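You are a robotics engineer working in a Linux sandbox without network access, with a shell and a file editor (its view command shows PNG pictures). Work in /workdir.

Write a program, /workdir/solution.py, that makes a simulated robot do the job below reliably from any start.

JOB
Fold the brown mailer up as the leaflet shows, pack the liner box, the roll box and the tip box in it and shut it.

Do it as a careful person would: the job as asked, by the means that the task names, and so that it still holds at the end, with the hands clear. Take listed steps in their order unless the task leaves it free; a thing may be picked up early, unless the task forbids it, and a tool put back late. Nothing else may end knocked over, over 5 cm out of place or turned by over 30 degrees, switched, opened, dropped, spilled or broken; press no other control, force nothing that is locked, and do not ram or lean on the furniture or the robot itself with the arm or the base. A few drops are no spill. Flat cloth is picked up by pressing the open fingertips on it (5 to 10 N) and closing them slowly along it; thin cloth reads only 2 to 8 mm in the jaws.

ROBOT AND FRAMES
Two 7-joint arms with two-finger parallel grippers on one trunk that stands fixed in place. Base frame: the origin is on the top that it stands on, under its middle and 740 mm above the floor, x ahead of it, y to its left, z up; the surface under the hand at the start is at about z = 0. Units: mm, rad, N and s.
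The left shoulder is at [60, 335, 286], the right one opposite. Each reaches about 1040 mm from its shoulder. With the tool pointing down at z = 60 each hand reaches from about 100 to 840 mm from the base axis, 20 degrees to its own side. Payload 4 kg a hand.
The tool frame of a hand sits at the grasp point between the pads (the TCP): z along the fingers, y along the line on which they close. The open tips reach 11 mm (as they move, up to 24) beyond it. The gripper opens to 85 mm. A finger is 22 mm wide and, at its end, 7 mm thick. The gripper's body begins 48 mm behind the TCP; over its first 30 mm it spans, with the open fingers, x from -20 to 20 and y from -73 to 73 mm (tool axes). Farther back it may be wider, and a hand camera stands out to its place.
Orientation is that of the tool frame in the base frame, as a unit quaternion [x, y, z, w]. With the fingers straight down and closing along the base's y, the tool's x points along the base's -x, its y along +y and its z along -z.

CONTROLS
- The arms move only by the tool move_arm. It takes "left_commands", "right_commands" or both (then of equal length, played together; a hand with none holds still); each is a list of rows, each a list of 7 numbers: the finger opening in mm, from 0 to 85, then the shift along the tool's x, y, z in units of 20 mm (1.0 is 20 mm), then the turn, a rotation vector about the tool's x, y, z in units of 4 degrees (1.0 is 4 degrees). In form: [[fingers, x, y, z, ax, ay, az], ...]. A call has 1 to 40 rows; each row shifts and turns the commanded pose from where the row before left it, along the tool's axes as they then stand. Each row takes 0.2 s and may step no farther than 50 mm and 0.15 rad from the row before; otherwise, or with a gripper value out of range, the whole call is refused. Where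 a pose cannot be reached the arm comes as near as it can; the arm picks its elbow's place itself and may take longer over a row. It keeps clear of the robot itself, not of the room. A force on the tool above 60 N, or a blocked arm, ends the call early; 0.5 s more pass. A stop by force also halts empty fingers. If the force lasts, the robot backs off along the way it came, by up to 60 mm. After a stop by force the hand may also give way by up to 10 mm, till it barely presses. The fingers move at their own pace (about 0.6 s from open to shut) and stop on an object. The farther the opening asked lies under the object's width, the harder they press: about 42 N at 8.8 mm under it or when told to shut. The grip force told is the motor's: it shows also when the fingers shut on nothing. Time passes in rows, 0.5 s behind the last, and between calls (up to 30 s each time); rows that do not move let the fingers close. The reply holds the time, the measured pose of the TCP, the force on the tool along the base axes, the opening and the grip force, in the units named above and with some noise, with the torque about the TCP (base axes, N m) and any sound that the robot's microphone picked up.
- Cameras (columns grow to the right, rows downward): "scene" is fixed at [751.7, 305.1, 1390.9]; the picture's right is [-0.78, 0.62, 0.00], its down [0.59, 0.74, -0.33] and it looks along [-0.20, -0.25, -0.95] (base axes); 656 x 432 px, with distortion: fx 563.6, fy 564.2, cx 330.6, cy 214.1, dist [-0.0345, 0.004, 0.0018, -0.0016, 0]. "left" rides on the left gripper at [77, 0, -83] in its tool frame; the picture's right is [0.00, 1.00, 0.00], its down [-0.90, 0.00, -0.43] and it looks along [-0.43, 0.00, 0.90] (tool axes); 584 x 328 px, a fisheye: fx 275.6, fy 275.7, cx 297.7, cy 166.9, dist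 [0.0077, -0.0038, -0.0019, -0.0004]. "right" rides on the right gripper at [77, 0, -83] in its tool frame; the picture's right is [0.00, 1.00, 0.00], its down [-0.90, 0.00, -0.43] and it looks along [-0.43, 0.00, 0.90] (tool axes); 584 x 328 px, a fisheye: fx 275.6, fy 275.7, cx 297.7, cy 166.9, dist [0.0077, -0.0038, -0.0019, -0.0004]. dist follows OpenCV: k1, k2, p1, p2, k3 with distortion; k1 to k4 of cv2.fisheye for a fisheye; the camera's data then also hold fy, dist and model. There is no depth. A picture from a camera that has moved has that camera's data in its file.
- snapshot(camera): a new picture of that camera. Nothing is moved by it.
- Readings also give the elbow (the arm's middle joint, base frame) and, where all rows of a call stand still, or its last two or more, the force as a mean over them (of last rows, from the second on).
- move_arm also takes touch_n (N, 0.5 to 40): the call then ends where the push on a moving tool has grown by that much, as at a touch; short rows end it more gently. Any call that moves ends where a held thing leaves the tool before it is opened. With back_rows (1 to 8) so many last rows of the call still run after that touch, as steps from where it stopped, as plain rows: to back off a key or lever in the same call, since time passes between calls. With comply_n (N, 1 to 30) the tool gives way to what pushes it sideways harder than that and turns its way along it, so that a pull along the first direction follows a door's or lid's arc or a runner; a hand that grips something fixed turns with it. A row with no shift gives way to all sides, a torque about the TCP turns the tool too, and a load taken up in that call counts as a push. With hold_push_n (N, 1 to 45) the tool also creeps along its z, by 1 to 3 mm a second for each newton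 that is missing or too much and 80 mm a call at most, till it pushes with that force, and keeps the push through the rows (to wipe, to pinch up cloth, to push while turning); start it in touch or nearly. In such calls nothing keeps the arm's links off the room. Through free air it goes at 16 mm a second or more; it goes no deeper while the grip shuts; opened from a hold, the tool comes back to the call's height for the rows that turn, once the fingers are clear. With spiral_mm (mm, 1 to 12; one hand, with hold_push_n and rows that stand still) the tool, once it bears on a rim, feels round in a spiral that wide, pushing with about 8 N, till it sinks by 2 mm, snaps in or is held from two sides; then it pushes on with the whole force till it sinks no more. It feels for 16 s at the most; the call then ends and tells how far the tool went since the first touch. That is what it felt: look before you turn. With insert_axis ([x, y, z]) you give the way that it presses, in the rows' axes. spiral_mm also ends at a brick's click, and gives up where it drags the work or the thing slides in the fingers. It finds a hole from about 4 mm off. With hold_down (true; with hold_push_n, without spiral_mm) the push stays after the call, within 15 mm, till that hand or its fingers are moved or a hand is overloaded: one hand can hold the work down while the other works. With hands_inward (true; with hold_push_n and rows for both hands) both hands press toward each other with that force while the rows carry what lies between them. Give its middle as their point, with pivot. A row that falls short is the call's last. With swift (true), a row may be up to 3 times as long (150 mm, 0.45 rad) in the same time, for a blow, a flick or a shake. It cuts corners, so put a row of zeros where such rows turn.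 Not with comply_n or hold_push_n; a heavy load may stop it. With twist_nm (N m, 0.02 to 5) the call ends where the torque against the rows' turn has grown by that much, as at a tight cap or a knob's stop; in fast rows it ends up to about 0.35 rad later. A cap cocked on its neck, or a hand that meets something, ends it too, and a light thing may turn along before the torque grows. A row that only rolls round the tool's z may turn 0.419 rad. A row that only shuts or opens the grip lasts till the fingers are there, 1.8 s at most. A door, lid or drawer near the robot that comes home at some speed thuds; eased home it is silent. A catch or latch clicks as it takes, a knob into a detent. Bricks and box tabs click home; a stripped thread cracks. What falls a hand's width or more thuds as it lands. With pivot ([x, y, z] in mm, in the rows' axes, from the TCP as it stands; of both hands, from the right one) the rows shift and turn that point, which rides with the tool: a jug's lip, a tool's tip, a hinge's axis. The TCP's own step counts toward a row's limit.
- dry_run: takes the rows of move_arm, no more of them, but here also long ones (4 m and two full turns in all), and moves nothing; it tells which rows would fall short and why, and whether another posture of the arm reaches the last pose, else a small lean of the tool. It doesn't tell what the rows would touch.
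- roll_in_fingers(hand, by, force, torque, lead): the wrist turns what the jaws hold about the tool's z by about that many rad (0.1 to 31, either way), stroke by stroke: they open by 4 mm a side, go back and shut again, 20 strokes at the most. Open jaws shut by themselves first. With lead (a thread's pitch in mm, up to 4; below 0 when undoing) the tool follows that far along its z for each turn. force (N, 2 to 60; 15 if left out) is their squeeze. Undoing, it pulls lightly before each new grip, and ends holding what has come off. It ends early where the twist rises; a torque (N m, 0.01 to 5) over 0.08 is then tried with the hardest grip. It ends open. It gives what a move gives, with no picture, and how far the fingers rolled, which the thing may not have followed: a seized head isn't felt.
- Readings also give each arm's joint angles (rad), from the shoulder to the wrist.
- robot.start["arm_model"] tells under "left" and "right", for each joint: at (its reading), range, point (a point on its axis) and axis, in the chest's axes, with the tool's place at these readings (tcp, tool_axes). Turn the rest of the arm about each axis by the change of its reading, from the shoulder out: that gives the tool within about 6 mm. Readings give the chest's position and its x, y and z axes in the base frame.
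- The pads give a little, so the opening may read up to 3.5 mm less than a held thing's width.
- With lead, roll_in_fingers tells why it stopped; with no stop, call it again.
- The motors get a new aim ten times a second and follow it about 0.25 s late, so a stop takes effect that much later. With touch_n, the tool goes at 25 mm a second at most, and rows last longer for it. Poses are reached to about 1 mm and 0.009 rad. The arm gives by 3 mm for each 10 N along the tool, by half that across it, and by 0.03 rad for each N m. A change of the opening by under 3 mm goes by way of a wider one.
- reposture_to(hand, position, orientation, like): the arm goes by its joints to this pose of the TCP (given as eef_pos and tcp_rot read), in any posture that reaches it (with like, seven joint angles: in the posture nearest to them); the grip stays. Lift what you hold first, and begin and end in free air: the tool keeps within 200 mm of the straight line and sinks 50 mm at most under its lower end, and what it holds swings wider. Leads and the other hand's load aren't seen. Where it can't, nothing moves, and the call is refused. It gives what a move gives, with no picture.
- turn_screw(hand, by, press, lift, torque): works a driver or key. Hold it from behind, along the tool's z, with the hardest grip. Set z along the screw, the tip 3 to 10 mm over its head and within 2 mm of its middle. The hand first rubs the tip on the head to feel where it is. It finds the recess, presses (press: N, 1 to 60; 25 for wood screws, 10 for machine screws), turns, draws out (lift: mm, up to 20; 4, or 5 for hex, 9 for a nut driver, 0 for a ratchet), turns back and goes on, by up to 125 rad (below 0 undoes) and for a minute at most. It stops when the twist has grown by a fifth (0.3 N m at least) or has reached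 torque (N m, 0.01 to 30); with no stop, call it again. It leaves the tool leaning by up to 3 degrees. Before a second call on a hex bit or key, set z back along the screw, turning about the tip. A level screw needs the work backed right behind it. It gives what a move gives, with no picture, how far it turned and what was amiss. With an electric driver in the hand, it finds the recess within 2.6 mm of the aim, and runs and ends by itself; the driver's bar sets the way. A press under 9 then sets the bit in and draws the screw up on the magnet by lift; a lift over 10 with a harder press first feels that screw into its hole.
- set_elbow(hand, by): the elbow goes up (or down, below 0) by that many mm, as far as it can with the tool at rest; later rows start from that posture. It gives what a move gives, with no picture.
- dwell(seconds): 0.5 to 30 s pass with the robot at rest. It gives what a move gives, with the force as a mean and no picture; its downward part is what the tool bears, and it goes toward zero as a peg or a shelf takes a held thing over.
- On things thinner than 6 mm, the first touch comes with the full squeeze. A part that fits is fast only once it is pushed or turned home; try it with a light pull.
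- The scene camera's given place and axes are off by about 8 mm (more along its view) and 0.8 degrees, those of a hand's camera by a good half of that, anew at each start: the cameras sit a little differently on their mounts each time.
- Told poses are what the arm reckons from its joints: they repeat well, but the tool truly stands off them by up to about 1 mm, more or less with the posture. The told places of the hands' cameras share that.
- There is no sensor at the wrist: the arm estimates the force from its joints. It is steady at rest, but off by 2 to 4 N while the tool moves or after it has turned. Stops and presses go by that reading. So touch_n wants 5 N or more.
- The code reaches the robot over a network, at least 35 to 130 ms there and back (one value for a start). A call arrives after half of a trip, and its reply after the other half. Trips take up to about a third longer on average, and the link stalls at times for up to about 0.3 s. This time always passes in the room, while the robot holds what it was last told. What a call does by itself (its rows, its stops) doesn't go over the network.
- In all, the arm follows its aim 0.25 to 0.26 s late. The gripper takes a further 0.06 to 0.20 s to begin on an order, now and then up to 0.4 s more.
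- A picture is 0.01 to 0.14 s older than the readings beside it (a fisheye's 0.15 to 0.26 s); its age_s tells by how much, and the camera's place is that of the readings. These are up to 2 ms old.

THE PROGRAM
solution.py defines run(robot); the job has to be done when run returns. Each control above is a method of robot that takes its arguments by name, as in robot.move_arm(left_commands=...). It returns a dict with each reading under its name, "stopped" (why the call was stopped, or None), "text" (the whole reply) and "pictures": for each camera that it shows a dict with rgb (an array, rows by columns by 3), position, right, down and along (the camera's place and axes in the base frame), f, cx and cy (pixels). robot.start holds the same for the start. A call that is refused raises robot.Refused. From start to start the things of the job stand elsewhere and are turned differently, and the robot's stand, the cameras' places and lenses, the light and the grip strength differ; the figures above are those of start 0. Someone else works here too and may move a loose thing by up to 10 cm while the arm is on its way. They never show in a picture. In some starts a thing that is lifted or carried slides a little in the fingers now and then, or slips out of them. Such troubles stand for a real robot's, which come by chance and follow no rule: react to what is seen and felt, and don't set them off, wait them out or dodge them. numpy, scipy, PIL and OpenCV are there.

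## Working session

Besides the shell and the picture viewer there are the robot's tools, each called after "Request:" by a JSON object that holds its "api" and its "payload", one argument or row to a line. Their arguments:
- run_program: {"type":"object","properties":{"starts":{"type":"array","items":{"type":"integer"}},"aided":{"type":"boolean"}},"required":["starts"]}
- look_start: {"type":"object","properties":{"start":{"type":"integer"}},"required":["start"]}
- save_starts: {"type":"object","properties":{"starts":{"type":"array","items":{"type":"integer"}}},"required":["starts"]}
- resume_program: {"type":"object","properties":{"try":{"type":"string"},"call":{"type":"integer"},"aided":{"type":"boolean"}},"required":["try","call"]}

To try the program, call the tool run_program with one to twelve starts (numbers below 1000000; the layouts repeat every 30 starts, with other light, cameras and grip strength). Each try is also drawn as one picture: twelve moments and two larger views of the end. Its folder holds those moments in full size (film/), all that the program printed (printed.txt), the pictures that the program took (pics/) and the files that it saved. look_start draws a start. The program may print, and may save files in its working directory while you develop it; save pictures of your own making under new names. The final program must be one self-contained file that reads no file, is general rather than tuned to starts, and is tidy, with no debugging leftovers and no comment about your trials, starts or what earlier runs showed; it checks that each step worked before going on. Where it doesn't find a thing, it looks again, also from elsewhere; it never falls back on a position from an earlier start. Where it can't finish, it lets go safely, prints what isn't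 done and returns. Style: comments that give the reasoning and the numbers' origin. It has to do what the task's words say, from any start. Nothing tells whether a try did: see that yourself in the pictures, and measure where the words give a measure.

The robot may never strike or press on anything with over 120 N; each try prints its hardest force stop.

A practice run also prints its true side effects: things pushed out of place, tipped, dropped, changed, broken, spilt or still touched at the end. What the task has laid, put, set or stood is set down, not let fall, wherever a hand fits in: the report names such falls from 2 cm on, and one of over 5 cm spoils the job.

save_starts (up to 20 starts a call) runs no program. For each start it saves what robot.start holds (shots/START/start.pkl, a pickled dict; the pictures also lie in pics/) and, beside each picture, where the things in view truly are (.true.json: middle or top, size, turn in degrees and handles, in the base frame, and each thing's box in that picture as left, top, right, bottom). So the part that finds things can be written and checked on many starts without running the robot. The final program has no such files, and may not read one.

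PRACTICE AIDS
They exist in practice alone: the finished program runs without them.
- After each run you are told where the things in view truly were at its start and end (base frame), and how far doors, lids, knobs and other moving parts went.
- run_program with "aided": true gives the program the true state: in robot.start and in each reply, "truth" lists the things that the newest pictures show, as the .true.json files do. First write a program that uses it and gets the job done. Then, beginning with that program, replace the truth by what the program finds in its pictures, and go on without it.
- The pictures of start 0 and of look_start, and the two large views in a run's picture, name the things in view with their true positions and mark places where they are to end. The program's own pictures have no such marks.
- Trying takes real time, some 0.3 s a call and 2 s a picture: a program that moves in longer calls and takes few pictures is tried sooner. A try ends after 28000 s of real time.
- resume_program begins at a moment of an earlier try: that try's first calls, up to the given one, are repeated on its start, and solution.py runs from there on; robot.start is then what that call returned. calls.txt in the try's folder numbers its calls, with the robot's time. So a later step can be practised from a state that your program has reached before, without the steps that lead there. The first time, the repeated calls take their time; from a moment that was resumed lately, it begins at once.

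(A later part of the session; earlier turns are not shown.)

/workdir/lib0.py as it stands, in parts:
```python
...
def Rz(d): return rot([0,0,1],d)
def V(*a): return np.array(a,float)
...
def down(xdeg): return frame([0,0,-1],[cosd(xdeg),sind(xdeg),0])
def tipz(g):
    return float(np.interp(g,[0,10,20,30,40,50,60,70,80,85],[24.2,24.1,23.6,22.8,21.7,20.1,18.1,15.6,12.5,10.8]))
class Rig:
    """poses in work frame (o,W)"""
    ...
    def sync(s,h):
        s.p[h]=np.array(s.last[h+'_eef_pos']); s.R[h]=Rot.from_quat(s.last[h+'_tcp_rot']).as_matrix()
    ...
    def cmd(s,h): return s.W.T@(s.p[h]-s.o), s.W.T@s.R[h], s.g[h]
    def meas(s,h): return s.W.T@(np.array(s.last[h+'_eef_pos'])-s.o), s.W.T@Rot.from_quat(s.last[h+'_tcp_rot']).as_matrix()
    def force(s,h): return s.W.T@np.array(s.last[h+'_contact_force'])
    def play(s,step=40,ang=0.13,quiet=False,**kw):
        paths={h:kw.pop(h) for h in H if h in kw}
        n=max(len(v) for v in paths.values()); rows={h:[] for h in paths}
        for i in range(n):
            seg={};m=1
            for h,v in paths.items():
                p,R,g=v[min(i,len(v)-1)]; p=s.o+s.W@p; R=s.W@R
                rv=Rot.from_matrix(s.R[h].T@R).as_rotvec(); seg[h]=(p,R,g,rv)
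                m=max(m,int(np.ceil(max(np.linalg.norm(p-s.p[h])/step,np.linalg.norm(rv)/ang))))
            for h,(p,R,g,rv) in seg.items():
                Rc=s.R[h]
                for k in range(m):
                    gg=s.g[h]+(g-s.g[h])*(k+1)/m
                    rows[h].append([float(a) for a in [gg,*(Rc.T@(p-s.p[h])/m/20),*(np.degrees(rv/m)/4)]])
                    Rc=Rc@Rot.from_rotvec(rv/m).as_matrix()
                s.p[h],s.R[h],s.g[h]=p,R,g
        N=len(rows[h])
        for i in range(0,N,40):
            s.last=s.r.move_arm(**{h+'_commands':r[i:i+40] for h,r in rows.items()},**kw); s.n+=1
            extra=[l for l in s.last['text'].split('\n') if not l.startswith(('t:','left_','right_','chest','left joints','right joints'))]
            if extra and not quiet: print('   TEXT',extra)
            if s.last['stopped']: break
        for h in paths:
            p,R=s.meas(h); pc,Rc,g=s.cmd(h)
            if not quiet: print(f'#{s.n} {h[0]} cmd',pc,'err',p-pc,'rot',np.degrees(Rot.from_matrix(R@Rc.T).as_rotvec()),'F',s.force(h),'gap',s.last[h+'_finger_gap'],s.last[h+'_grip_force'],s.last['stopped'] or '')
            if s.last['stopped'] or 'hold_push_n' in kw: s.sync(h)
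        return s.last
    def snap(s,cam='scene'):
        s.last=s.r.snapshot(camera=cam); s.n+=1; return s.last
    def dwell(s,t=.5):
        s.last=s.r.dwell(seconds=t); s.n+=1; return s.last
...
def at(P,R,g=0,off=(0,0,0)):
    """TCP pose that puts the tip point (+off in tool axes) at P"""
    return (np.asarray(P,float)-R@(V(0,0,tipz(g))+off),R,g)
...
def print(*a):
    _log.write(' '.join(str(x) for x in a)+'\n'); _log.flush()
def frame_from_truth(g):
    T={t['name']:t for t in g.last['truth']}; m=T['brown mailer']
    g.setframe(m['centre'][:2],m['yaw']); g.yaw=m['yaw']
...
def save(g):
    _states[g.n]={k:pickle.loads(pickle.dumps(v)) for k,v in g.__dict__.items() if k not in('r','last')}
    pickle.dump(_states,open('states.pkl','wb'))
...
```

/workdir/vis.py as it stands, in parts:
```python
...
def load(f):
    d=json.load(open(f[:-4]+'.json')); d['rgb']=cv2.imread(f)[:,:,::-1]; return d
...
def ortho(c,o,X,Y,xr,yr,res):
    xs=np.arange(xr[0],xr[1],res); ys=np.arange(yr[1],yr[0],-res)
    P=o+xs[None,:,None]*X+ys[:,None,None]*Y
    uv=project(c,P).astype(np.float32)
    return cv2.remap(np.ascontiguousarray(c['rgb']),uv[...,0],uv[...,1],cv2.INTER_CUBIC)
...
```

View /workdir/start0/pics/000_scene.png

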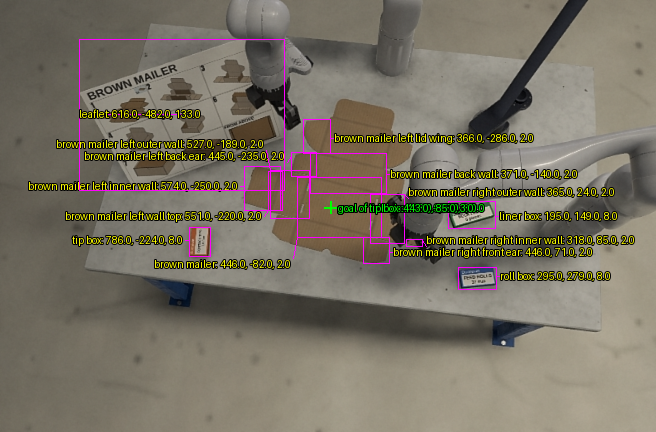

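```bash
cd /workdir && cat > tab.py <<'E'
import json,pickle,numpy as np
for n in range(30):
    T=json.load(open(f'shots/{n}/pics/000_scene.true.json'))
    T=T if isinstance(T,list) else T.get('things',T)
    D={t['name']:t for t in T}
    s=f'{n:2d} '
    for k in('brown mailer','liner box','roll box','tip box','leaflet'):
        t=D.get(k); s+=f"{k[:3]} {t['centre'][0]:4.0f},{t['centre'][1]:4.0f}/{t['yaw']:4.0f} | " if t else f'{k[:3]} ---------------| '
    print(s)
S=pickle.load(open('shots/0/start.pkl','rb'))
print(S.keys()); print(S['arm_model']['left'])
print(D['leaflet'])
E
python3 tab.py
```

```text
 0 bro  446, -82/ 127 | lin  195, 149/ 158 | rol  295, 279/ 147 | tip  786,-224/-128 | lea  616,-482/ 163 | 
 1 bro  485, -69/ 108 | lin  282, 117/ -31 | rol  190, 224/ -11 | tip  753,-335/-122 | lea ---------------| 
 2 bro  339,   5/ 137 | lin  281, 309/ -13 | rol   44, 179/ -31 | tip  692,-251/  47 | lea ---------------| 
 3 bro  354,-222/  89 | lin  233,  77/ -12 | rol  379, 158/ -86 | tip  261,-588/  21 | lea ---------------| 
 4 bro  393,  -9/ 168 | lin   49, 141/ 178 | rol  219, 239/  96 | tip  663,-253/ 125 | lea ---------------| 
 5 bro  404,  22/ 121 | lin  126, 104/-166 | rol  217, 256/ -87 | tip  710,-156/-100 | lea ---------------| 
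 6 bro  414,-127/ 145 | lin  183, 171/  65 | rol  110, -41/-137 | tip  682,-257/ 100 | lea ---------------| 
 7 bro  474,  -1/ 139 | lin  236, 302/ -36 | rol  157,  83/ -26 | tip  754,-184/ 104 | lea ---------------| 
 8 bro  395,  87/ 150 | lin  179, 329/  44 | rol  108,  94/  88 | tip  659,-103/-139 | lea ---------------| 
 9 bro  493, -22/  90 | lin  203, 329/  93 | rol  274, 229/-147 | tip  685,-145/-156 | lea ---------------| 
10 bro  465, -42/  44 | lin   71, 118/  22 | rol  192, 316/  73 | tip  633,-209/ -43 | lea  484,-512/ 143 | 
11 bro  369, -13/ 115 | lin  121, 201/-179 | rol  225, 287/ -65 | tip  806,-302/  -6 | lea ---------------| 
12 bro  434,-169/ 143 | lin  317, 144/ 165 | rol  133, -33/  31 | tip  551,-423/-148 | lea ---------------| 
13 bro  418, -52/ 170 | lin  114, 187/  36 | rol  336, 153/-147 | tip  729,-257/  43 | lea ---------------| 
14 bro  413, -12/ 152 | lin   74, 179/ -87 | rol  249, 207/ -47 | tip  786,-144/ -60 | lea ---------------| 
15 bro  461,-206/  59 | lin  460, 267/-120 | rol  371,  94/ -50 | tip  504,-520/-146 | lea ---------------| 
16 bro  433,  -4/ 167 | lin  147, 247/   6 | rol  136,  10/ -66 | tip  685,-275/-131 | lea ---------------| 
17 bro  430,-117/  34 | lin  163, 234/ 147 | rol   91, 179/ 135 | tip  788,-206/ -67 | lea ---------------| 
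18 bro  418,-176/ 104 | lin  163,  22/ 106 | rol  221, 116/ -77 | tip  723,-428/ -26 | lea  498,-649/ 148 | 
19 bro  257,-190/  72 | lin  440,  20/-120 | rol  372, 153/ -29 | tip  280,-626/ -42 | lea ---------------| 
20 bro  318,-115/-114 | lin  179, 309/-124 | rol  246, 234/  46 | tip  611,-369/  38 | lea ---------------| 
21 bro  416, 159/ 130 | lin   39, 121/  95 | rol  192, 385/   0 | tip  668,-297/  50 | lea ---------------| 
22 bro  480,  46/ 172 | lin  245, 307/ -42 | rol   72, 147/ 101 | tip  721,-230/ 168 | lea ---------------| 
23 bro  509, -80/ 120 | lin  172,  30/  78 | rol   95, 165/ 154 | tip  754,-200/-105 | lea ---------------| 
24 bro  451,-105/ 116 | lin  201, 265/-122 | rol  357, 197/ -59 | tip  715,-273/ -97 | lea ---------------| 
25 bro  437, -50/ 103 | lin  135, 132/ 178 | rol  188, 348/-142 | tip  738,-267/ -22 | lea ---------------| 
26 bro  481,-153/ 111 | lin  304, 103/ -91 | rol  516,  52/-158 | tip  442,-582/-135 | lea ---------------| 
27 bro  315,  -7/-126 | lin  215, 253/ -14 | rol   52, 146/   5 | tip  642,-301/ 150 | lea ---------------| 
28 bro  496, -21/ 144 | lin  200,  25/  67 | rol  187, 276/ -15 | tip  758,-259/-159 | lea ---------------| 
29 bro  391,  -6/ 170 | lin  178, 243/ -19 | rol  373, 245/  -6 | tip  710,-311/-115 | lea ---------------| 
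dict_keys(['stopped', 'text', 't', 'left_eef_pos', 'left_tcp_rot', 'left_contact_force', 'left_moment', 'left_finger_gap', 'left_grip_force', 'left_joint angles', 'left_elbow', 'right_eef_pos', 'right_tcp_rot', 'right_contact_force', 'right_moment', 'right_finger_gap', 'right_grip_force', 'right_joint angles', 'right_elbow', 'chest position', 'chest axes', 'pictures', 'arm_model'])
{'at': [-0.01012, 0.36006, -0.66881, 1.52926, 0.22654, 1.33099, 2.46039], 'range': [[-3.05433, 3.05433], [-2.19911, 2.19911], [-3.05433, 3.05433], [0.03491, 2.53073], [-3.05433, 3.05433], [-2.04204, 2.04204], [-3.05433, 3.05433]], 'point': [[60.0, 330.0, -128.3], [59.9, 335.4, 0.0], [134.0, 342.5, 196.9], [204.4, 338.2, 395.2], [358.0, 205.6, 347.1], [437.9, 140.7, 322.0], [437.7, 140.5, 154.6]], 'axis': [[0.0, 0.0, -1.0], [-0.0102, 0.9999, 0.0], [0.3522, 0.0036, 0.9359], [0.5724, 0.7904, -0.2184], [0.7545, -0.6119, -0.2373], [0.6299, 0.7767, -0.0003], [0.0, -0.0004, -1.0]], 'slides': [False, False, False, False, False, False, False], 'tcp': [437.7, 140.4, 12.5], 'tool_axes': [[-1.0, 0.0001, 0.0], [0.0001, 1.0, -0.0004], [0.0, -0.0004, -1.0]]}Traceback (most recent call last):
  File "/workdir/tab.py", line 12, in <module>
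    print(D['leaflet'])
          ~^^^^^^^^^^^
KeyError: 'leaflet'
```

```bash
cd /workdir && cat > lay.py <<'E'
import sys,json,numpy as np,cv2
from vis import *
half=[(0,-130),(96,-130),(125,-126),(150,-112),(150,-60),(246,-55),(246,55),(150,60),(150,112),(125,126),(96,130),(100,135),(125,150),(150,182),(150,217),(87,238),(83,300),(70,309)]
OUT=np.array(half+[(-x,y) for x,y in half[::-1]],float)
def tr(c,yaw,P):
    a=np.radians(yaw); return np.array(c)+P@np.array([[np.cos(a),np.sin(a)],[-np.sin(a),np.cos(a)]])
o=[];res=3.6
xr=(-750,500);yr=(-100,900)
for n in map(int,sys.argv[1:]):
    c=load(f'shots/{n}/pics/000_scene.png')
    im=ortho(c,np.zeros(3),np.array([0,-1,0.]),np.array([1.,0,0]),(-500,750),yr,res).copy()
    im=np.clip(im*(150/np.percentile(im,80)),0,255).astype(np.uint8)
    px=lambda P:np.stack([(-P[:,1]+500)/res,(900-P[:,0])/res],1).astype(np.int32)
    cv2.polylines(im,[px(tr((335,0),-90,OUT))],True,(0,255,0),1)
    t=np.linspace(0,6.3,60); cv2.polylines(im,[px(np.stack([387+268*np.cos(t),268*np.sin(t)],1))],True,(255,0,0),1)
    cv2.putText(im,str(n),(3,14),0,.5,(255,255,0),1); o.append(im[:,:,::-1])
while len(o)%4:o.append(o[0]*0)
cv2.imwrite('v/a.png',np.vstack([np.hstack(o[i:i+4]) for i in range(0,len(o),4)]))
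E
python3 lay.py 0 1 2 3 4 5 6 7 8 9 10 11 12 13 14 15 && cp v/a.png v/b.png && python3 lay.py 16 17 18 19 20 21 22 23 24 25 26 27 28 29
```

```text
(no output)
```

View /workdir/v/b.png

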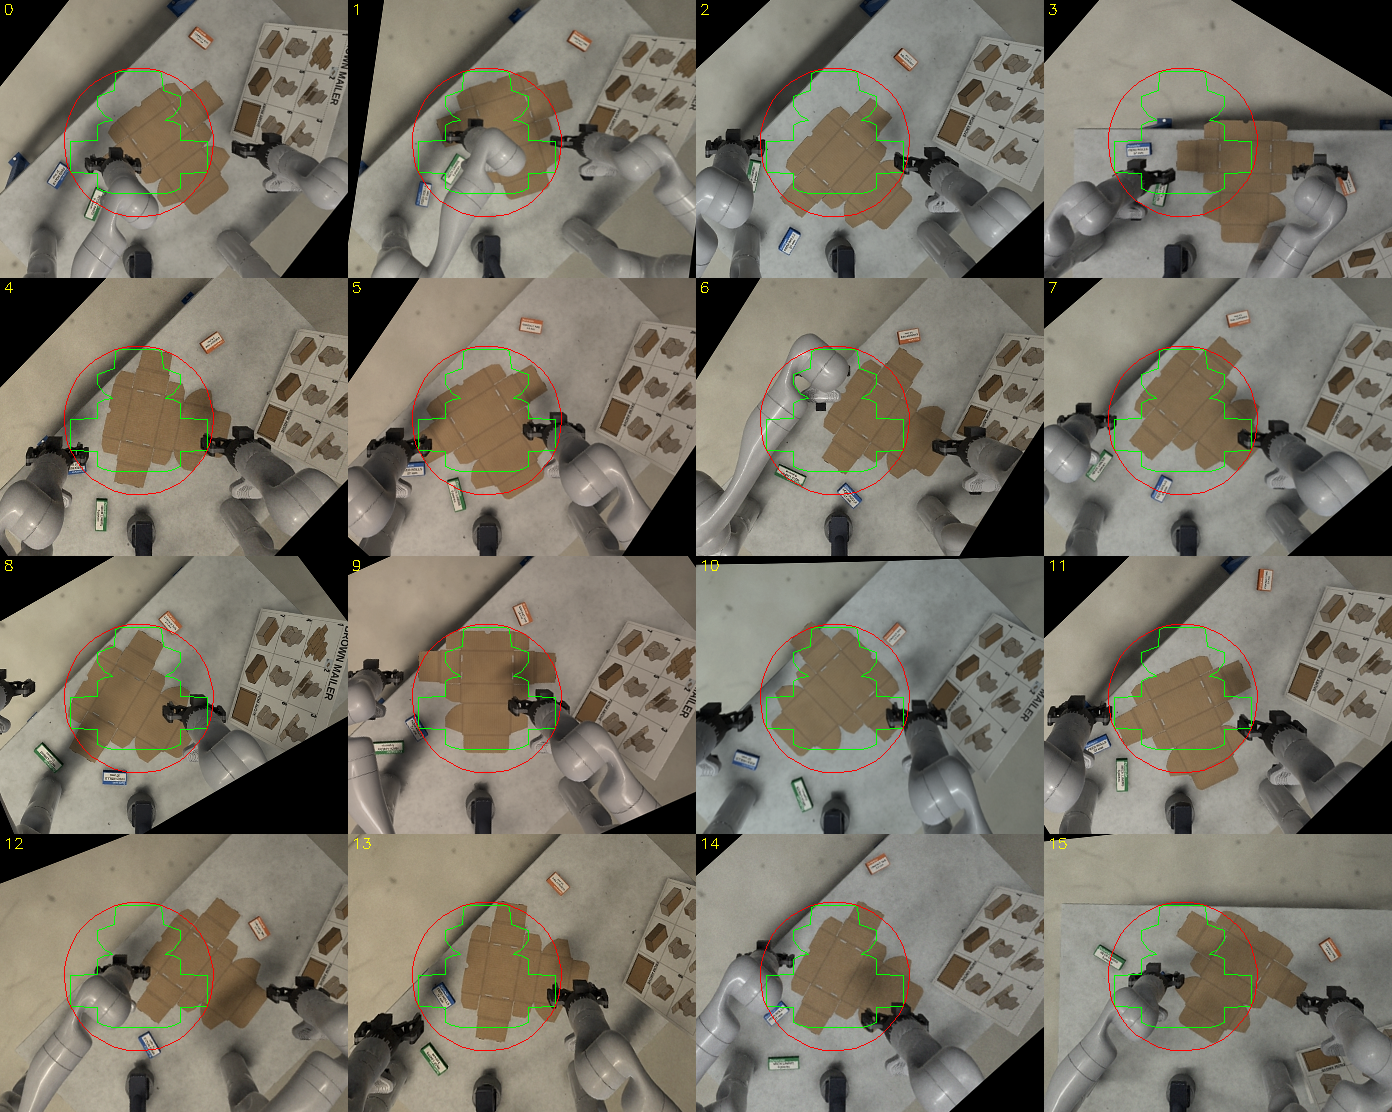

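View /workdir/v/a.png

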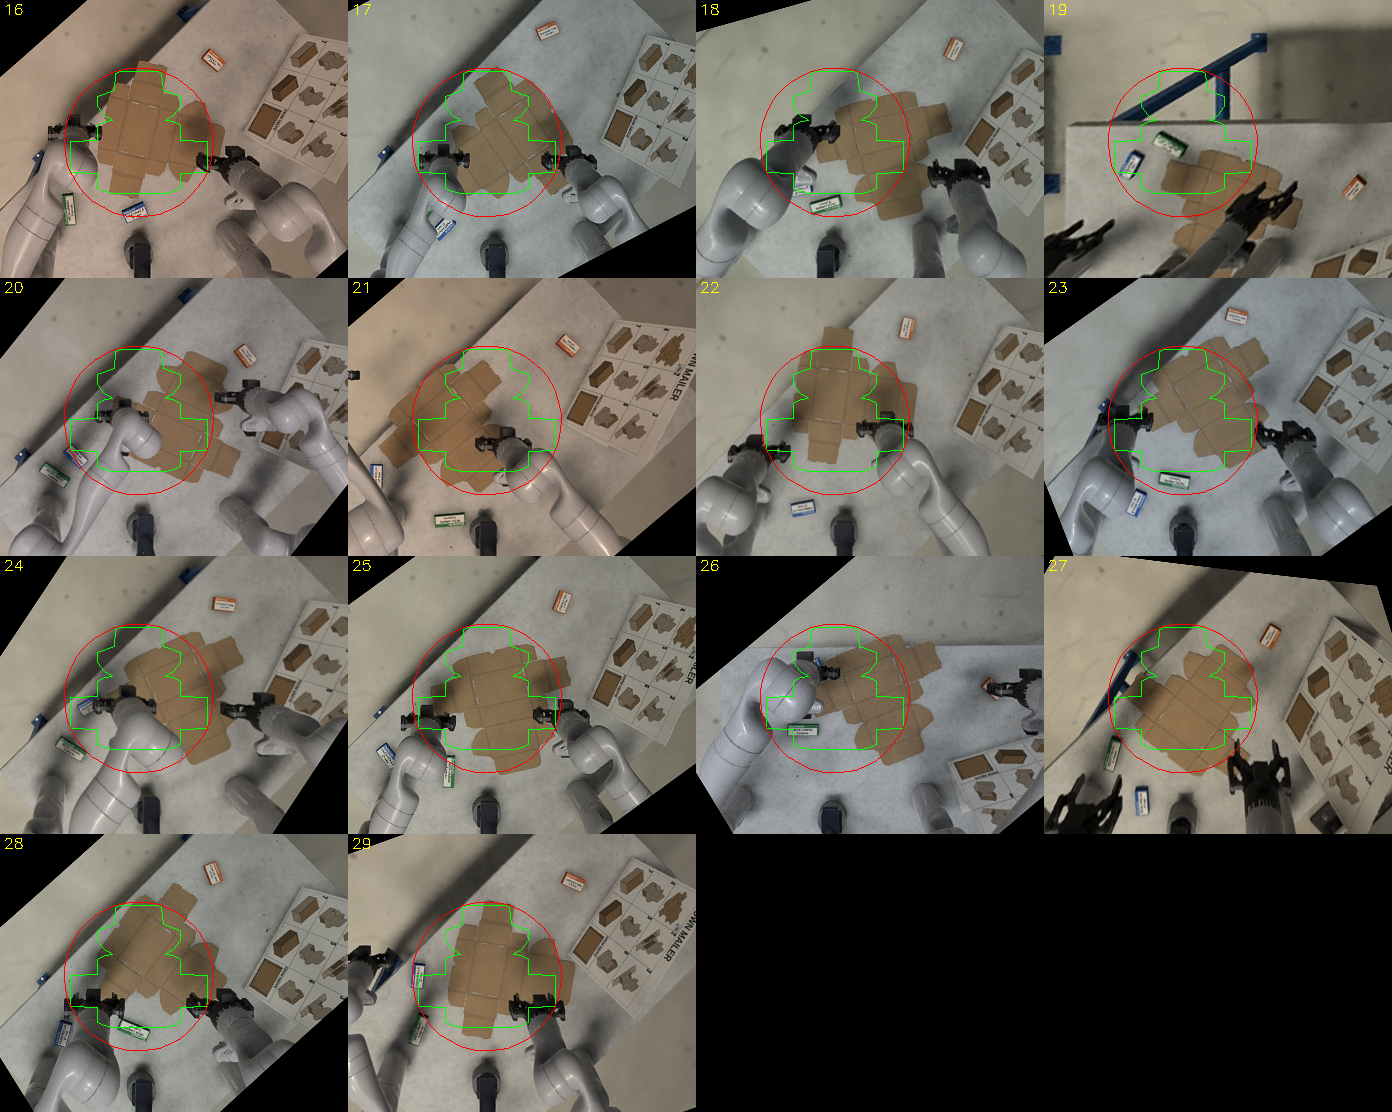

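```bash
cd /workdir
cat > lib1.py <<'E'
exec(open('/workdir/lib0.py').read())
import re
def play(s,step=40,ang=0.13,quiet=False,**kw):
    paths={h:kw.pop(h) for h in H if h in kw}
    n=max(len(v) for v in paths.values()); rows={h:[] for h in paths}
    for i in range(n):
        seg={};m=1
        for h,v in paths.items():
            p,R,g=v[min(i,len(v)-1)]; p=s.o+s.W@p; R=s.W@R
            rv=Rot.from_matrix(s.R[h].T@R).as_rotvec(); seg[h]=(p,R,g,rv)
            m=max(m,int(np.ceil(max(np.linalg.norm(p-s.p[h])/step,np.linalg.norm(rv)/ang))))
        for h,(p,R,g,rv) in seg.items():
            Rc=s.R[h]
            for k in range(m):
                gg=s.g[h]+(g-s.g[h])*(k+1)/m
                rows[h].append([float(a) for a in [gg,*(Rc.T@(p-s.p[h])/m/20),*(np.degrees(rv/m)/4)]])
                Rc=Rc@Rot.from_rotvec(rv/m).as_matrix()
            s.p[h],s.R[h],s.g[h]=p,R,g
    N=len(rows[h]); txt=''
    for i in range(0,N,40):
        s.last=s.r.move_arm(**{h+'_commands':r[i:i+40] for h,r in rows.items()},**kw); s.n+=1
        extra=[l for l in s.last['text'].split('\n') if not l.startswith(('t:','left_','right_','chest','left joints','right joints'))]
        if extra: print('   TEXT',' '.join(extra)[:400]); txt+=' '.join(extra)
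        if s.last['stopped']: break
    o=f'#{s.n}'
    for h in H:
        p,R=s.meas(h); pc,Rc,g=s.cmd(h); f=s.force(h)
        if h in paths: o+=f' {h[0].upper()} tip {p+R[:,2]*tipz(s.last[h+"_finger_gap"])} err {p-pc} F {np.round(f).astype(int)}'+(f' gap {s.last[h+"_finger_gap"]} {s.last[h+"_grip_force"]}' if 0.5<s.last[h+"_finger_gap"]<84 else '')
        elif np.linalg.norm(f)>4: o+=f' ({h[0]} F {np.round(f).astype(int)})'
        if h in paths and(s.last['stopped'] or 'hold_push_n' in kw or 'measured one' in txt): s.sync(h)
    if not quiet: print(o,s.state())
    save(s)
    return s.last
Rig.play=play
def state(s):
    T={t['name'].replace('brown mailer','M').strip():t for t in s.last.get('truth',[])}
    o='| '
    if 'M' in T:
        m=T['M']; d=s.W.T@(np.array(m['centre'])-s.o); y=(m['yaw']-np.degrees(np.arctan2(s.W[1,0],s.W[0,0]))+180)%360-180
        if np.abs(d-[0,0,2]).max()>1.2 or abs(y)>.6 or m['tilt']>.6: o+=f"M {np.round(d).astype(int)} y{y:.0f} t{m['tilt']:.0f} "
    S=s.__dict__.setdefault('ang',{})
    for n,t in sorted(T.items()):
        if 'now' in t:
            k=''.join(w[0] for w in n.split()[1:]).upper() if len(n.split())>2 else n[2:]
            if abs(S.get(k,0)-t['now'])>=1.5: o+=f"{k} {t['now']:.0f} "; S[k]=t['now']
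    return o
Rig.state=state
def wait(s,t):
    s.dwell(t); print(f'#{s.n} dwell {t}',*[f'{h[0]} F {np.round(s.force(h)).astype(int)}' for h in H],s.state())
Rig.wait=wait
def truthof(g,name): return {t['name']:t for t in g.last['truth']}[name]
def joints(g): print('   q',*[np.round(np.array(g.last[h+'_joint angles']),2).tolist() for h in H],*[np.array(g.last[h+'_elbow']) for h in H])
E
cat > lg <<'E'
#!/bin/bash
cat $(ls -d /workdir/runs/* | tail -1)/log.txt | sed -E 's/ +/ /g; s/\[ /[/g; s/ \]/]/g'
E
cat > solution.py <<'E'
exec(open('/workdir/lib1.py').read())
def run(robot):
    g=Rig(robot); m=truthof(g,'brown mailer'); c=V(*m['centre'][:2],0); yaw=m['yaw']
    print(m)
    # left hand away
    g.play(left=[(V(400,330,300),down(180),0)],right=[(V(400,-200,300),down(180),85)])
    def pose(c,yaw,z): return at(c+Rz(yaw)@V(0,25,0)+V(0,0,z),down(yaw+90),85)
    g.play(right=[pose(c,yaw,100),pose(c,yaw,10)])
    g.play(right=[pose(c,yaw,-5)],touch_n=6,step=3)
    z=g.cmd('right')[0][2]-tipz(85); print('z',z)
    P0=c+Rz(yaw)@V(0,52,0); P1=V(387,0,0)
    for a,b in((0,.25),(.25,.5),(.5,.75),(.75,1)):
        path=[]
        for u in np.linspace(a,b,9)[1:]:
            y=yaw+(270-yaw)*u; path.append(pose(P0+(P1-P0)*u-Rz(y)@V(0,52,0),y,z))
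        g.play(right=path,hold_push_n=10); z=g.cmd('right')[0][2]-tipz(85); print(y,z,truthof(g,'brown mailer')['yaw'],truthof(g,'brown mailer')['centre'],g.last['right_moment']); joints(g)
    p,R,_=g.cmd('right'); g.play(right=[(p+V(0,0,100),R,85)])
    print(truthof(g,'brown mailer'))
E
```

```text
(no output)
```

Request:
{"api": "run_program", "payload": {
  "starts": [11],
  "aided": true
}}

```text
start 11: the program ran to its end; ended at 12 s after 8 calls; force stops 0; side effects: none; picture: runs/015_start11/film.png
truly, at the start (base frame, mm): brown mailer middle [369.0, -13.0, 2.0], turned 115.0 degrees; liner box middle [121.0, 201.0, 8.0], turned -179.0 degrees; brown mailer inside top [366.0, -14.0, 3.0], turned 115.0 degrees; roll box middle [225.0, 287.0, 8.0], turned -65.0 degrees; tip box middle [806.0, -302.0, 8.0], turned -6.0 degrees; brown mailer left wall top middle [443.0, -169.0, 2.0], turned to 0.0 degrees (shut 90.0, open 0.0); brown mailer left outer wall middle [427.0, -134.0, 2.0], turned to -0.0 degrees (shut 90.0, open 0.0); brown mailer left inner wall middle [459.0, -204.0, 2.0], turned to 0.0 degrees (shut 90.0, open 0.0); brown mailer left back ear middle [337.0, -162.0, 2.0], turned to 0.0 degrees (shut 90.0, open 0.0); brown mailer left front ear middle [505.0, -83.0, 2.0], turned to -0.0 degrees (shut 90.0, open 0.0); brown mailer right front ear middle [402.0, 137.0, 2.0], turned to -0.0 degrees (shut 90.0, open 0.0); brown mailer left lid wing middle [248.0, -195.0, 2.0], turned to 0.0 degrees (shut 90.0, open 0.0); brown mailer back wall middle [284.0, -53.0, 2.0], turned to -0.0 degrees (shut 90.0, open 0.0); brown mailer front wall middle [455.0, 28.0, 2.0], turned to 0.0 degrees (shut 90.0, open 0.0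); brown mailer right inner wall middle [280.0, 178.0, 2.0], turned to 0.0 degrees (shut 90.0, open 0.0); brown mailer right wall top middle [296.0, 144.0, 2.0], turned to 0.0 degrees (shut 90.0, open 0.0)
truly, at the end (base frame, mm): brown mailer middle [370.0, -6.0, 2.0], turned 119.0 degrees; liner box middle [121.0, 201.0, 8.0], turned -179.0 degrees; brown mailer inside top [367.0, -8.0, 3.0], turned 119.0 degrees; roll box middle [225.0, 287.0, 8.0], turned -65.0 degrees; tip box middle [806.0, -302.0, 8.0], turned -6.0 degrees; brown mailer back wall middle [287.0, -51.0, 2.0], turned to 0.0 degrees (shut 90.0, open 0.0); brown mailer front wall middle [453.0, 39.0, 2.0], turned to 0.2 degrees (shut 90.0, open 0.0); brown mailer right outer wall middle [306.0, 112.0, 2.0], turned to 0.1 degrees (shut 90.0, open 0.0); brown mailer right back ear middle [230.0, 56.0, 2.0], turned to 0.0 degrees (shut 90.0, open 0.0); brown mailer right front ear middle [394.0, 145.0, 2.0], turned to 0.0 degrees (shut 90.0, open 0.0); brown mailer right wall top middle [287.0, 146.0, 2.0], turned to -0.1 degrees (shut 90.0, open 0.0); brown mailer left outer wall middle [434.0, -124.0, 2.0], turned to 0.0 degrees (shut 90.0, open 0.0); brown mailer left back ear middle [346.0, -157.0, 2.0], turned to 0.4 degrees (shut 90.0, open 0.0); brown mailer lid middle [205.0, -96.0, 2.0], turned to -0.0 degrees (shut 90.0, open 0.0); brown mailer left front ear middle [510.0, -68.0, 2.0], turned to 0.0 degrees (shut 90.0, open 0.0); brown mailer right inner wall middle [269.0, 179.0, 2.0], turned to -0.0 degrees (shut 90.0, open 0.0)
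truly, parts that move: brown mailer left wall top turns from 90 (shut) to 0 (open) degrees: 0 at the start, 0 to 0 on the way, -0 at the end; brown mailer left outer wall turns from 90 (shut) to 0 (open) degrees: -0 at the start, -0 to -0 on the way, 0 at the end; brown mailer left inner wall turns from 90 (shut) to 0 (open) degrees: 0 at the start, 0 to 0 on the way, 0 at the end; brown mailer left back ear turns from 90 (shut) to 0 (open) degrees: 0 at the start, 0 to 0.4 on the way, 0.4 at the end; brown mailer left front ear turns from 90 (shut) to 0 (open) degrees: -0 at the start, -0 to -0 on the way, 0 at the end; brown mailer right front ear turns from 90 (shut) to 0 (open) degrees: -0 at the start, -0 to -0 on the way, 0 at the end; brown mailer left lid wing turns from 90 (shut) to 0 (open) degrees: 0 at the start, 0 to 0 on the way, 0 at the end; brown mailer back wall turns from 90 (shut) to 0 (open) degrees: -0 at the start, -0 to -0 on the way, 0 at the end
```

```bash
cd /workdir && ./lg
```

```text
{'name': 'brown mailer', 'centre': [369.0, -13.0, 2.0], 'size': [196.0, 118.0, 3.0], 'yaw': 115.0, 'tilt': 0, 'foot_top_z': [0.0, 3.0]}
#1 L tip [399.9 330.1 276.1] err [-0.3 0.1 0.3] F [-1 2 0] R tip [399.5 -200. 289.2] err [-0.5 0. 0.] F [0 3 -4] | M [369 -13 2] y115 t0 
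#2 R tip [345.7 -23.1 10.2] err [-0.6 0.5 0.2] F [-2 5 -2] | M [369 -13 2] y115 t0 
 TEXT stopped in row 5 (right hand): the force on the tool changed by as much as was asked; the commanded pose now lies on the row's line, as far along as the tool got
#3 R tip [345.4 -23.1 2.7] err [-0.9 0.5 7.7] F [0 -2 1] | M [369 -13 2] y115 t0 
z 2.6999999999999993
#4 R tip [352.3 -2.6 0.9] err [2.2 -0.6 -1.8] F [1 -6 9] | M [371 -10 2] y116 t0 
153.75 0.8999999999999986 116.0 [371.0, -10.0, 2.0] [0.26, -0.4, -0.23]
 q [-1.07, 0.47, -1.53, 1.76, 0.48, 1.39, 2.59] [0.37, 0.91, -0.74, 1.87, 0.91, 0.74, 2.61] [139.1 496. 664.9] [369. -219. 549.]
#5 R tip [348.7 10.1 0.] err [0.1 1.2 -0.9] F [0 -5 9] | M [370 -8 2] y117 t0 
192.5 0.0 117.0 [370.0, -8.0, 2.0] [0.18, -0.32, -0.3]
 q [-1.07, 0.47, -1.53, 1.76, 0.48, 1.39, 2.59] [0.23, 1.13, -1.11, 1.83, 1.2, 1.05, 3.07] [137.9 496. 665.] [430.1 -253.2 470.9]
 TEXT right hand out of reach, approached as far as the arm can: row 2 (row 2: joint 7 at its end (1 is at the shoulder); short by 0.0 mm and 0.052 rad)
#6 R tip [346.2 12.2 0.3] err [-3.5 3.9 0.3] F [-2 -2 7] | M [369 -4 2] y119 t0 
231.25 0.29999999999999893 119.0 [369.0, -4.0, 2.0] [0.22, -0.33, -0.29]
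 q [-1.07, 0.47, -1.53, 1.76, 0.48, 1.39, 2.59] [0.16, 1.4, -1.45, 1.84, 1.44, 1.41, 3.08] [137.9 496. 665.] [470.1 -276.1 363.]
 TEXT right hand out of reach, approached as far as the arm can: row 1 (row 1: joint 7 at its end (1 is at the shoulder); short by 1.0 mm and 0.122 rad)
#7 R tip [348.1 9.2 0.3] err [-11.9 9.2 0.] F [-2 -4 8] | M [370 -6 2] y119 t0 
270.0 0.29999999999999893 119.0 [370.0, -6.0, 2.0] [0.2, -0.33, -0.06]
 q [-1.07, 0.47, -1.53, 1.76, 0.48, 1.39, 2.59] [0.16, 1.61, -1.69, 1.84, 1.58, 1.69, 3.06] [138.9 496. 664.9] [477. -275. 276.1]
 TEXT stopped in row 2 (right hand): the held thing left the tool; the commanded pose is now the measured one
#8 R tip [348.9 8.9 18.7] err [0.8 -0.3 -81.6] F [-1 -2 -4] | M [370 -6 2] y119 t0 
{'name': 'brown mailer', 'centre': [370.0, -6.0, 2.0], 'size': [196.0, 118.0, 3.0], 'yaw': 119.0, 'tilt': 0, 'foot_top_z': [0.0, 3.0]}
```

```bash
cd /workdir
cat > solution.py <<'E'
exec(open('/workdir/lib1.py').read())
def run(robot):
    g=Rig(robot); frame_from_truth(g)
    R=g.W.T@down(180)
    g.play(left=[(g.W.T@(V(400,330,300)-g.o),R,0)],right=[at((0,0,250),R)])
    g.play(right=[at((0,0,100),R),at((0,0,10),R)])
    g.play(right=[at((0,0,-5),R)],touch_n=6,step=3)
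    for dz in(3,10):
        g.play(right=[at((0,0,2.7-dz),R)]*3,step=3)
        for y in(-20,-40,-20,0):
            g.play(right=[at((0,y,2.7-dz),R)]*3,step=5); print(g.force('right'))
    g.play(right=[at((0,0,40),R)])
    # friction finger-table for reference, pushing by an edge
    g.play(right=[at((30,-160,40),R),at((30,-160,8),R)])
    g.play(right=[at((30,-160,-5),R)],touch_n=6,step=3)
    g.play(right=[at((30,-160,-8),R)]*3,step=3)
    for y in(-180,-200,-180,-160):
        g.play(right=[at((30,y,-8),R)]*3,step=5); print(g.force('right'))
E
```

```text
(no output)
```

Request:
{"api": "run_program", "payload": {
  "starts": [11],
  "aided": true
}}

```text
start 11: the program ran to its end; ended at 37 s after 21 calls; force stops 0; side effects: none; picture: runs/016_start11/film.png
truly, at the start (base frame, mm): brown mailer middle [369.0, -13.0, 2.0], turned 115.0 degrees; liner box middle [121.0, 201.0, 8.0], turned -179.0 degrees; brown mailer inside top [366.0, -14.0, 3.0], turned 115.0 degrees; roll box middle [225.0, 287.0, 8.0], turned -65.0 degrees; tip box middle [806.0, -302.0, 8.0], turned -6.0 degrees; brown mailer left wall top middle [443.0, -169.0, 2.0], turned to 0.0 degrees (shut 90.0, open 0.0); brown mailer left outer wall middle [427.0, -134.0, 2.0], turned to -0.0 degrees (shut 90.0, open 0.0); brown mailer left inner wall middle [459.0, -204.0, 2.0], turned to 0.0 degrees (shut 90.0, open 0.0); brown mailer left back ear middle [337.0, -162.0, 2.0], turned to 0.0 degrees (shut 90.0, open 0.0); brown mailer left front ear middle [505.0, -83.0, 2.0], turned to -0.0 degrees (shut 90.0, open 0.0); brown mailer right front ear middle [402.0, 137.0, 2.0], turned to -0.0 degrees (shut 90.0, open 0.0); brown mailer left lid wing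 middle [248.0, -195.0, 2.0], turned to 0.0 degrees (shut 90.0, open 0.0); brown mailer back wall middle [284.0, -53.0, 2.0], turned to -0.0 degrees (shut 90.0, open 0.0); brown mailer front wall middle [455.0, 28.0, 2.0], turned to 0.0 degrees (shut 90.0, open 0.0); brown mailer right inner wall middle [280.0, 178.0, 2.0], turned to 0.0 degrees (shut 90.0, open 0.0); brown mailer right wall top middle [296.0, 144.0, 2.0], turned to 0.0 degrees (shut 90.0, open 0.0)
truly, at the end (base frame, mm): brown mailer middle [372.0, -10.0, 2.0], turned 114.0 degrees; liner box middle [121.0, 201.0, 8.0], turned -179.0 degrees; brown mailer inside top [369.0, -12.0, 3.0], turned 114.0 degrees; roll box middle [225.0, 287.0, 8.0], turned -65.0 degrees; tip box middle [806.0, -302.0, 8.0], turned -6.0 degrees; brown mailer front wall middle [458.0, 28.0, 2.0], turned to 0.1 degrees (shut 90.0, open 0.0); brown mailer right front ear middle [408.0, 138.0, 2.0], turned to 0.0 degrees (shut 90.0, open 0.0); brown mailer left front ear middle [507.0, -83.0, 2.0], turned to 0.0 degrees (shut 90.0, open 0.0); brown mailer right outer wall middle [317.0, 112.0, 2.0], turned to 0.0 degrees (shut 90.0, open 0.0); brown mailer right wall top middle [301.0, 147.0, 2.0], turned to 0.0 degrees (shut 90.0, open 0.0); brown mailer left outer wall middle [427.0, -133.0, 2.0], turned to 0.0 degrees (shut 90.0, open 0.0); brown mailer right inner wall middle [286.0, 182.0, 2.0], turned to 0.0 degrees (shut 90.0, open 0.0); brown mailer back wall middle [286.0, -49.0, 2.0], turned to 0.0 degrees (shut 90.0, open 0.0); brown mailer left wall top middle [443.0, -168.0, 2.0], turned to 0.0 degrees (shut 90.0, open 0.0); brown mailer right back ear middle [238.0, 62.0, 2.0], turned to 0.0 degrees (shut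 90.0, open 0.0); brown mailer left inner wall middle [459.0, -203.0, 2.0], turned to -0.0 degrees (shut 90.0, open 0.0)
truly, parts that move: brown mailer left wall top turns from 90 (shut) to 0 (open) degrees: 0 at the start, 0 to 0 on the way, 0 at the end; brown mailer left outer wall turns from 90 (shut) to 0 (open) degrees: -0 at the start, -0 to -0 on the way, 0 at the end; brown mailer left inner wall turns from 90 (shut) to 0 (open) degrees: 0 at the start, 0 to 0 on the way, -0 at the end; brown mailer left back ear turns from 90 (shut) to 0 (open) degrees: 0 at the start, 0 to 0.1 on the way, 0.1 at the end; brown mailer left front ear turns from 90 (shut) to 0 (open) degrees: -0 at the start, -0 to -0 on the way, 0 at the end; brown mailer right front ear turns from 90 (shut) to 0 (open) degrees: -0 at the start, -0 to -0 on the way, 0 at the end; brown mailer left lid wing turns from 90 (shut) to 0 (open) degrees: 0 at the start, 0 to 0 on the way, 0 at the end; brown mailer back wall turns from 90 (shut) to 0 (open) degrees: -0 at the start, -0 to -0 on the way, 0 at the end
```

```bash
cd /workdir && ./lg | cut -c1-150
```

```text
#1 L tip [297.9 -172.9 275.8] err [0.3 0.1 0.] F [-2 0 2] R tip [0.5 -0.1 249.6] err [0.6 -0.3 -0.4] F [3 0 -3] | 
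#2 R tip [0.7 -0.1 10.3] err [0.7 -0.1 0.3] F [4 1 -1] | 
 TEXT stopped in row 6 (right hand): the force on the tool changed by as much as was asked; the commanded pose now lies on the row's line, as far alon
#3 R tip [0.9 0. 2.4] err [0.9 0. 7.4] F [0 1 1] | 
#4 R tip [0.9 -0.2 2.2] err [0.9 -0.2 2.5] F [0 3 6] | 
#5 R tip [0.2 -19.7 2.2] err [0.2 0.3 2.5] F [-1 3 4] | M [0 -10 2] y0 t0 
[-0.8 2.8 4.]
#6 R tip [0.2 -39.5 2.3] err [0.2 0.4 2.6] F [-1 1 7] | M [0 -20 2] y0 t0 
[-0.5 0.8 6.9]
#7 R tip [-0.4 -22.8 2.4] err [-0.4 -2.6 2.7] F [-3 -4 3] | M [-1 -11 2] y0 t0 
[-3.2 -3.7 3.4]
#8 R tip [-0.1 -2.6 2.3] err [-0.2 -2.5 2.6] F [-2 -3 5] | 
[-2. -3.3 5.]
#9 R tip [-0.2 -2.6 2.] err [-0.2 -2.5 9.3] F [-4 1 19] | 
#10 R tip [1.1 -18.2 2.] err [1.1 1.7 9.3] F [-3 8 21] | M [0 -11 2] y0 t0 
[-3.3 7.8 20.7]
#11 R tip [1.6 -38.3 2.2] err [1.5 1.7 9.5] F [-3 7 19] | M [1 -26 2] y-1 t0 
[-3.4 7.1 18.8]
#12 R tip [0.3 -27.5 2.] err [0.2 -7.1 9.3] F [-2 -9 15] | M [0 -19 2] y-1 t0 
[-2. -8.6 15.4]
#13 R tip [0.6 -8.7 2.3] err [0.4 -8.3 9.6] F [-3 -8 16] | M [1 -7 2] y-1 t0 
[-2.5 -7.5 15.8]
#14 R tip [-0.4 0.2 39.4] err [-0.4 0.2 -0.6] F [0 -2 -1] | M [1 -4 2] y-1 t0 
#15 R tip [30.5 -160.2 8.6] err [0.5 -0.2 0.6] F [-1 -1 -2] | M [1 -4 2] y-1 t0 
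 TEXT stopped in row 5 (right hand): the force on the tool changed by as much as was asked; the commanded pose now lies on the row's line, as far alon
#16 R tip [30. -160.4 -0.6] err [0. -0.4 4.4] F [0 0 2] | M [1 -4 2] y-1 t0 
#17 R tip [30.1 -160.4 -0.7] err [0.1 -0.5 7.3] F [-1 4 13] | M [1 -4 2] y-1 t0 
#18 R tip [31.3 -178.5 -0.8] err [1.3 1.5 7.2] F [0 8 13] | M [1 -4 2] y-1 t0 
[-0.2 7.7 13.4]
#19 R tip [30.8 -198.2 -0.8] err [0.8 1.7 7.2] F [0 5 12] | M [1 -4 2] y-1 t0 
[-0. 5. 12.4]
#20 R tip [29.9 -185.6 -0.5] err [-0.2 -5.3 7.5] F [0 -5 10] | M [1 -4 2] y-1 t0 
[0.2 -5. 9.7]
#21 R tip [30.2 -165.6 -0.6] err [0.1 -5.3 7.4] F [1 -3 10] | M [1 -4 2] y-1 t0 
[0.7 -3. 9.9]
```

```bash
cd /workdir
cat > solution.py <<'E'
exec(open('/workdir/lib1.py').read())
def run(robot):
    g=Rig(robot); print(robot.start['arm_model']['right'])
    def dry(h,p,R):
        rv=Rot.from_matrix(g.R[h].T@R).as_rotvec()
        row=[0,*(g.R[h].T@(p-g.p[h])/20),*(np.degrees(rv)/4)]
        try:
            r=robot.dry_run(**{h+'_commands':[[float(a) for a in row]]}); print(h,p,{k:v for k,v in r.items() if k!='pictures'})
        except Exception as e: print('EXC',e)
    dry('left',V(0,0,60),down(180))
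    dry('left',V(70,0,60),down(0+170))
    dry('left',V(120,0,30),down(180))
    dry('left',V(44,179,10),down(200))
    dry('right',V(44,179,10),down(120))
    dry('right',V(400,0,30),down(300))
    dry('right',V(400,-100,30),down(90))
    g.play(left=[(V(330,200,200),Ry(70)@down(270),0)],right=[(V(330,-200,200),Ry(70)@down(90),0)]); joints(g)
    g.snap('left'); g.snap('right'); g.snap('scene')
E
```

```text
(no output)
```

Request:
{"api": "run_program", "payload": {
  "starts": [27]
}}

```text
start 27: the program ran to its end; ended at 5 s after 11 calls; force stops 0; side effects: none; picture: runs/017_start27/film.png
truly, at the start (base frame, mm): brown mailer middle [315.0, -7.0, 2.0], turned -126.0 degrees; liner box middle [215.0, 253.0, 8.0], turned -14.0 degrees; brown mailer inside top [318.0, -10.0, 3.0], turned -126.0 degrees; roll box middle [52.0, 146.0, 8.0], turned 5.0 degrees; tip box middle [642.0, -301.0, 8.0], turned 150.0 degrees; brown mailer tuck flap middle [539.0, -169.0, 2.0], turned to -0.0 degrees (shut 90.0, open 0.0); brown mailer right lid wing middle [400.0, -209.0, 2.0], turned to 0.0 degrees (shut 90.0, open 0.0); brown mailer lid middle [467.0, -117.0, 2.0], turned to -0.0 degrees (shut 90.0, open 0.0); brown mailer left inner wall middle [438.0, 164.0, 2.0], turned to -0.0 degrees (shut 90.0, open 0.0); brown mailer left wall top middle [416.0, 133.0, 2.0], turned to -0.0 degrees (shut 90.0, open 0.0); brown mailer left outer wall middle [393.0, 101.0, 2.0], turned to -0.0 degrees (shut 90.0, open 0.0); brown mailer left front ear middle [310.0, 146.0, 2.0], turned to -0.0 degrees (shut 90.0, open 0.0); brown mailer left back ear middle [461.0, 37.0, 2.0], turned to 0.0 degrees (shut 90.0, open 0.0); brown mailer right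 back ear middle [319.0, -160.0, 2.0], turned to 0.0 degrees (shut 90.0, open 0.0); brown mailer back wall middle [391.0, -63.0, 2.0], turned to -0.0 degrees (shut 90.0, open 0.0); brown mailer left lid wing middle [533.0, -25.0, 2.0], turned to 0.0 degrees (shut 90.0, open 0.0)
truly, at the end (base frame, mm): brown mailer middle [315.0, -7.0, 2.0], turned -126.0 degrees; liner box middle [215.0, 253.0, 8.0], turned -14.0 degrees; brown mailer inside top [318.0, -10.0, 3.0], turned -126.0 degrees; roll box middle [52.0, 146.0, 8.0], turned 5.0 degrees; tip box middle [642.0, -301.0, 8.0], turned 150.0 degrees; brown mailer right back ear middle [319.0, -160.0, 2.0], turned to 0.0 degrees (shut 90.0, open 0.0); brown mailer left front ear middle [310.0, 146.0, 2.0], turned to -0.0 degrees (shut 90.0, open 0.0); brown mailer right lid wing middle [400.0, -209.0, 2.0], turned to 0.0 degrees (shut 90.0, open 0.0); brown mailer left wall top middle [416.0, 133.0, 2.0], turned to -0.0 degrees (shut 90.0, open 0.0); brown mailer left inner wall middle [438.0, 164.0, 2.0], turned to -0.0 degrees (shut 90.0, open 0.0); brown mailer left outer wall middle [393.0, 101.0, 2.0], turned to -0.0 degrees (shut 90.0, open 0.0); brown mailer right outer wall middle [236.0, -116.0, 2.0], turned to -0.0 degrees (shut 90.0, open 0.0); brown mailer right wall top middle [214.0, -148.0, 2.0], turned to 0.0 degrees (shut 90.0, open 0.0); brown mailer right inner wall middle [191.0, -179.0, 2.0], turned to 0.0 degrees (shut 90.0, open 0.0); brown mailer back wall middle [391.0, -63.0, 2.0], turned to -0.0 degrees (shut 90.0, open 0.0); brown mailer lid middle [467.0, -117.0, 2.0], turned to -0.0 degrees (shut 90.0, open 0.0)
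truly, parts that move: brown mailer tuck flap turns from 90 (shut) to 0 (open) degrees: -0 at the start, -0 to -0 on the way, -0 at the end; brown mailer right lid wing turns from 90 (shut) to 0 (open) degrees: 0 at the start, 0 to 0 on the way, 0 at the end; brown mailer lid turns from 90 (shut) to 0 (open) degrees: -0 at the start, -0 to -0 on the way, -0 at the end; brown mailer left inner wall turns from 90 (shut) to 0 (open) degrees: -0 at the start, -0 to -0 on the way, -0 at the end; brown mailer left wall top turns from 90 (shut) to 0 (open) degrees: -0 at the start, -0 to -0 on the way, -0 at the end; brown mailer left outer wall turns from 90 (shut) to 0 (open) degrees: -0 at the start, -0 to -0 on the way, -0 at the end; brown mailer left front ear turns from 90 (shut) to 0 (open) degrees: -0 at the start, -0 to -0 on the way, -0 at the end; brown mailer left back ear turns from 90 (shut) to 0 (open) degrees: 0 at the start, 0 to 0 on the way, 0 at the end
```

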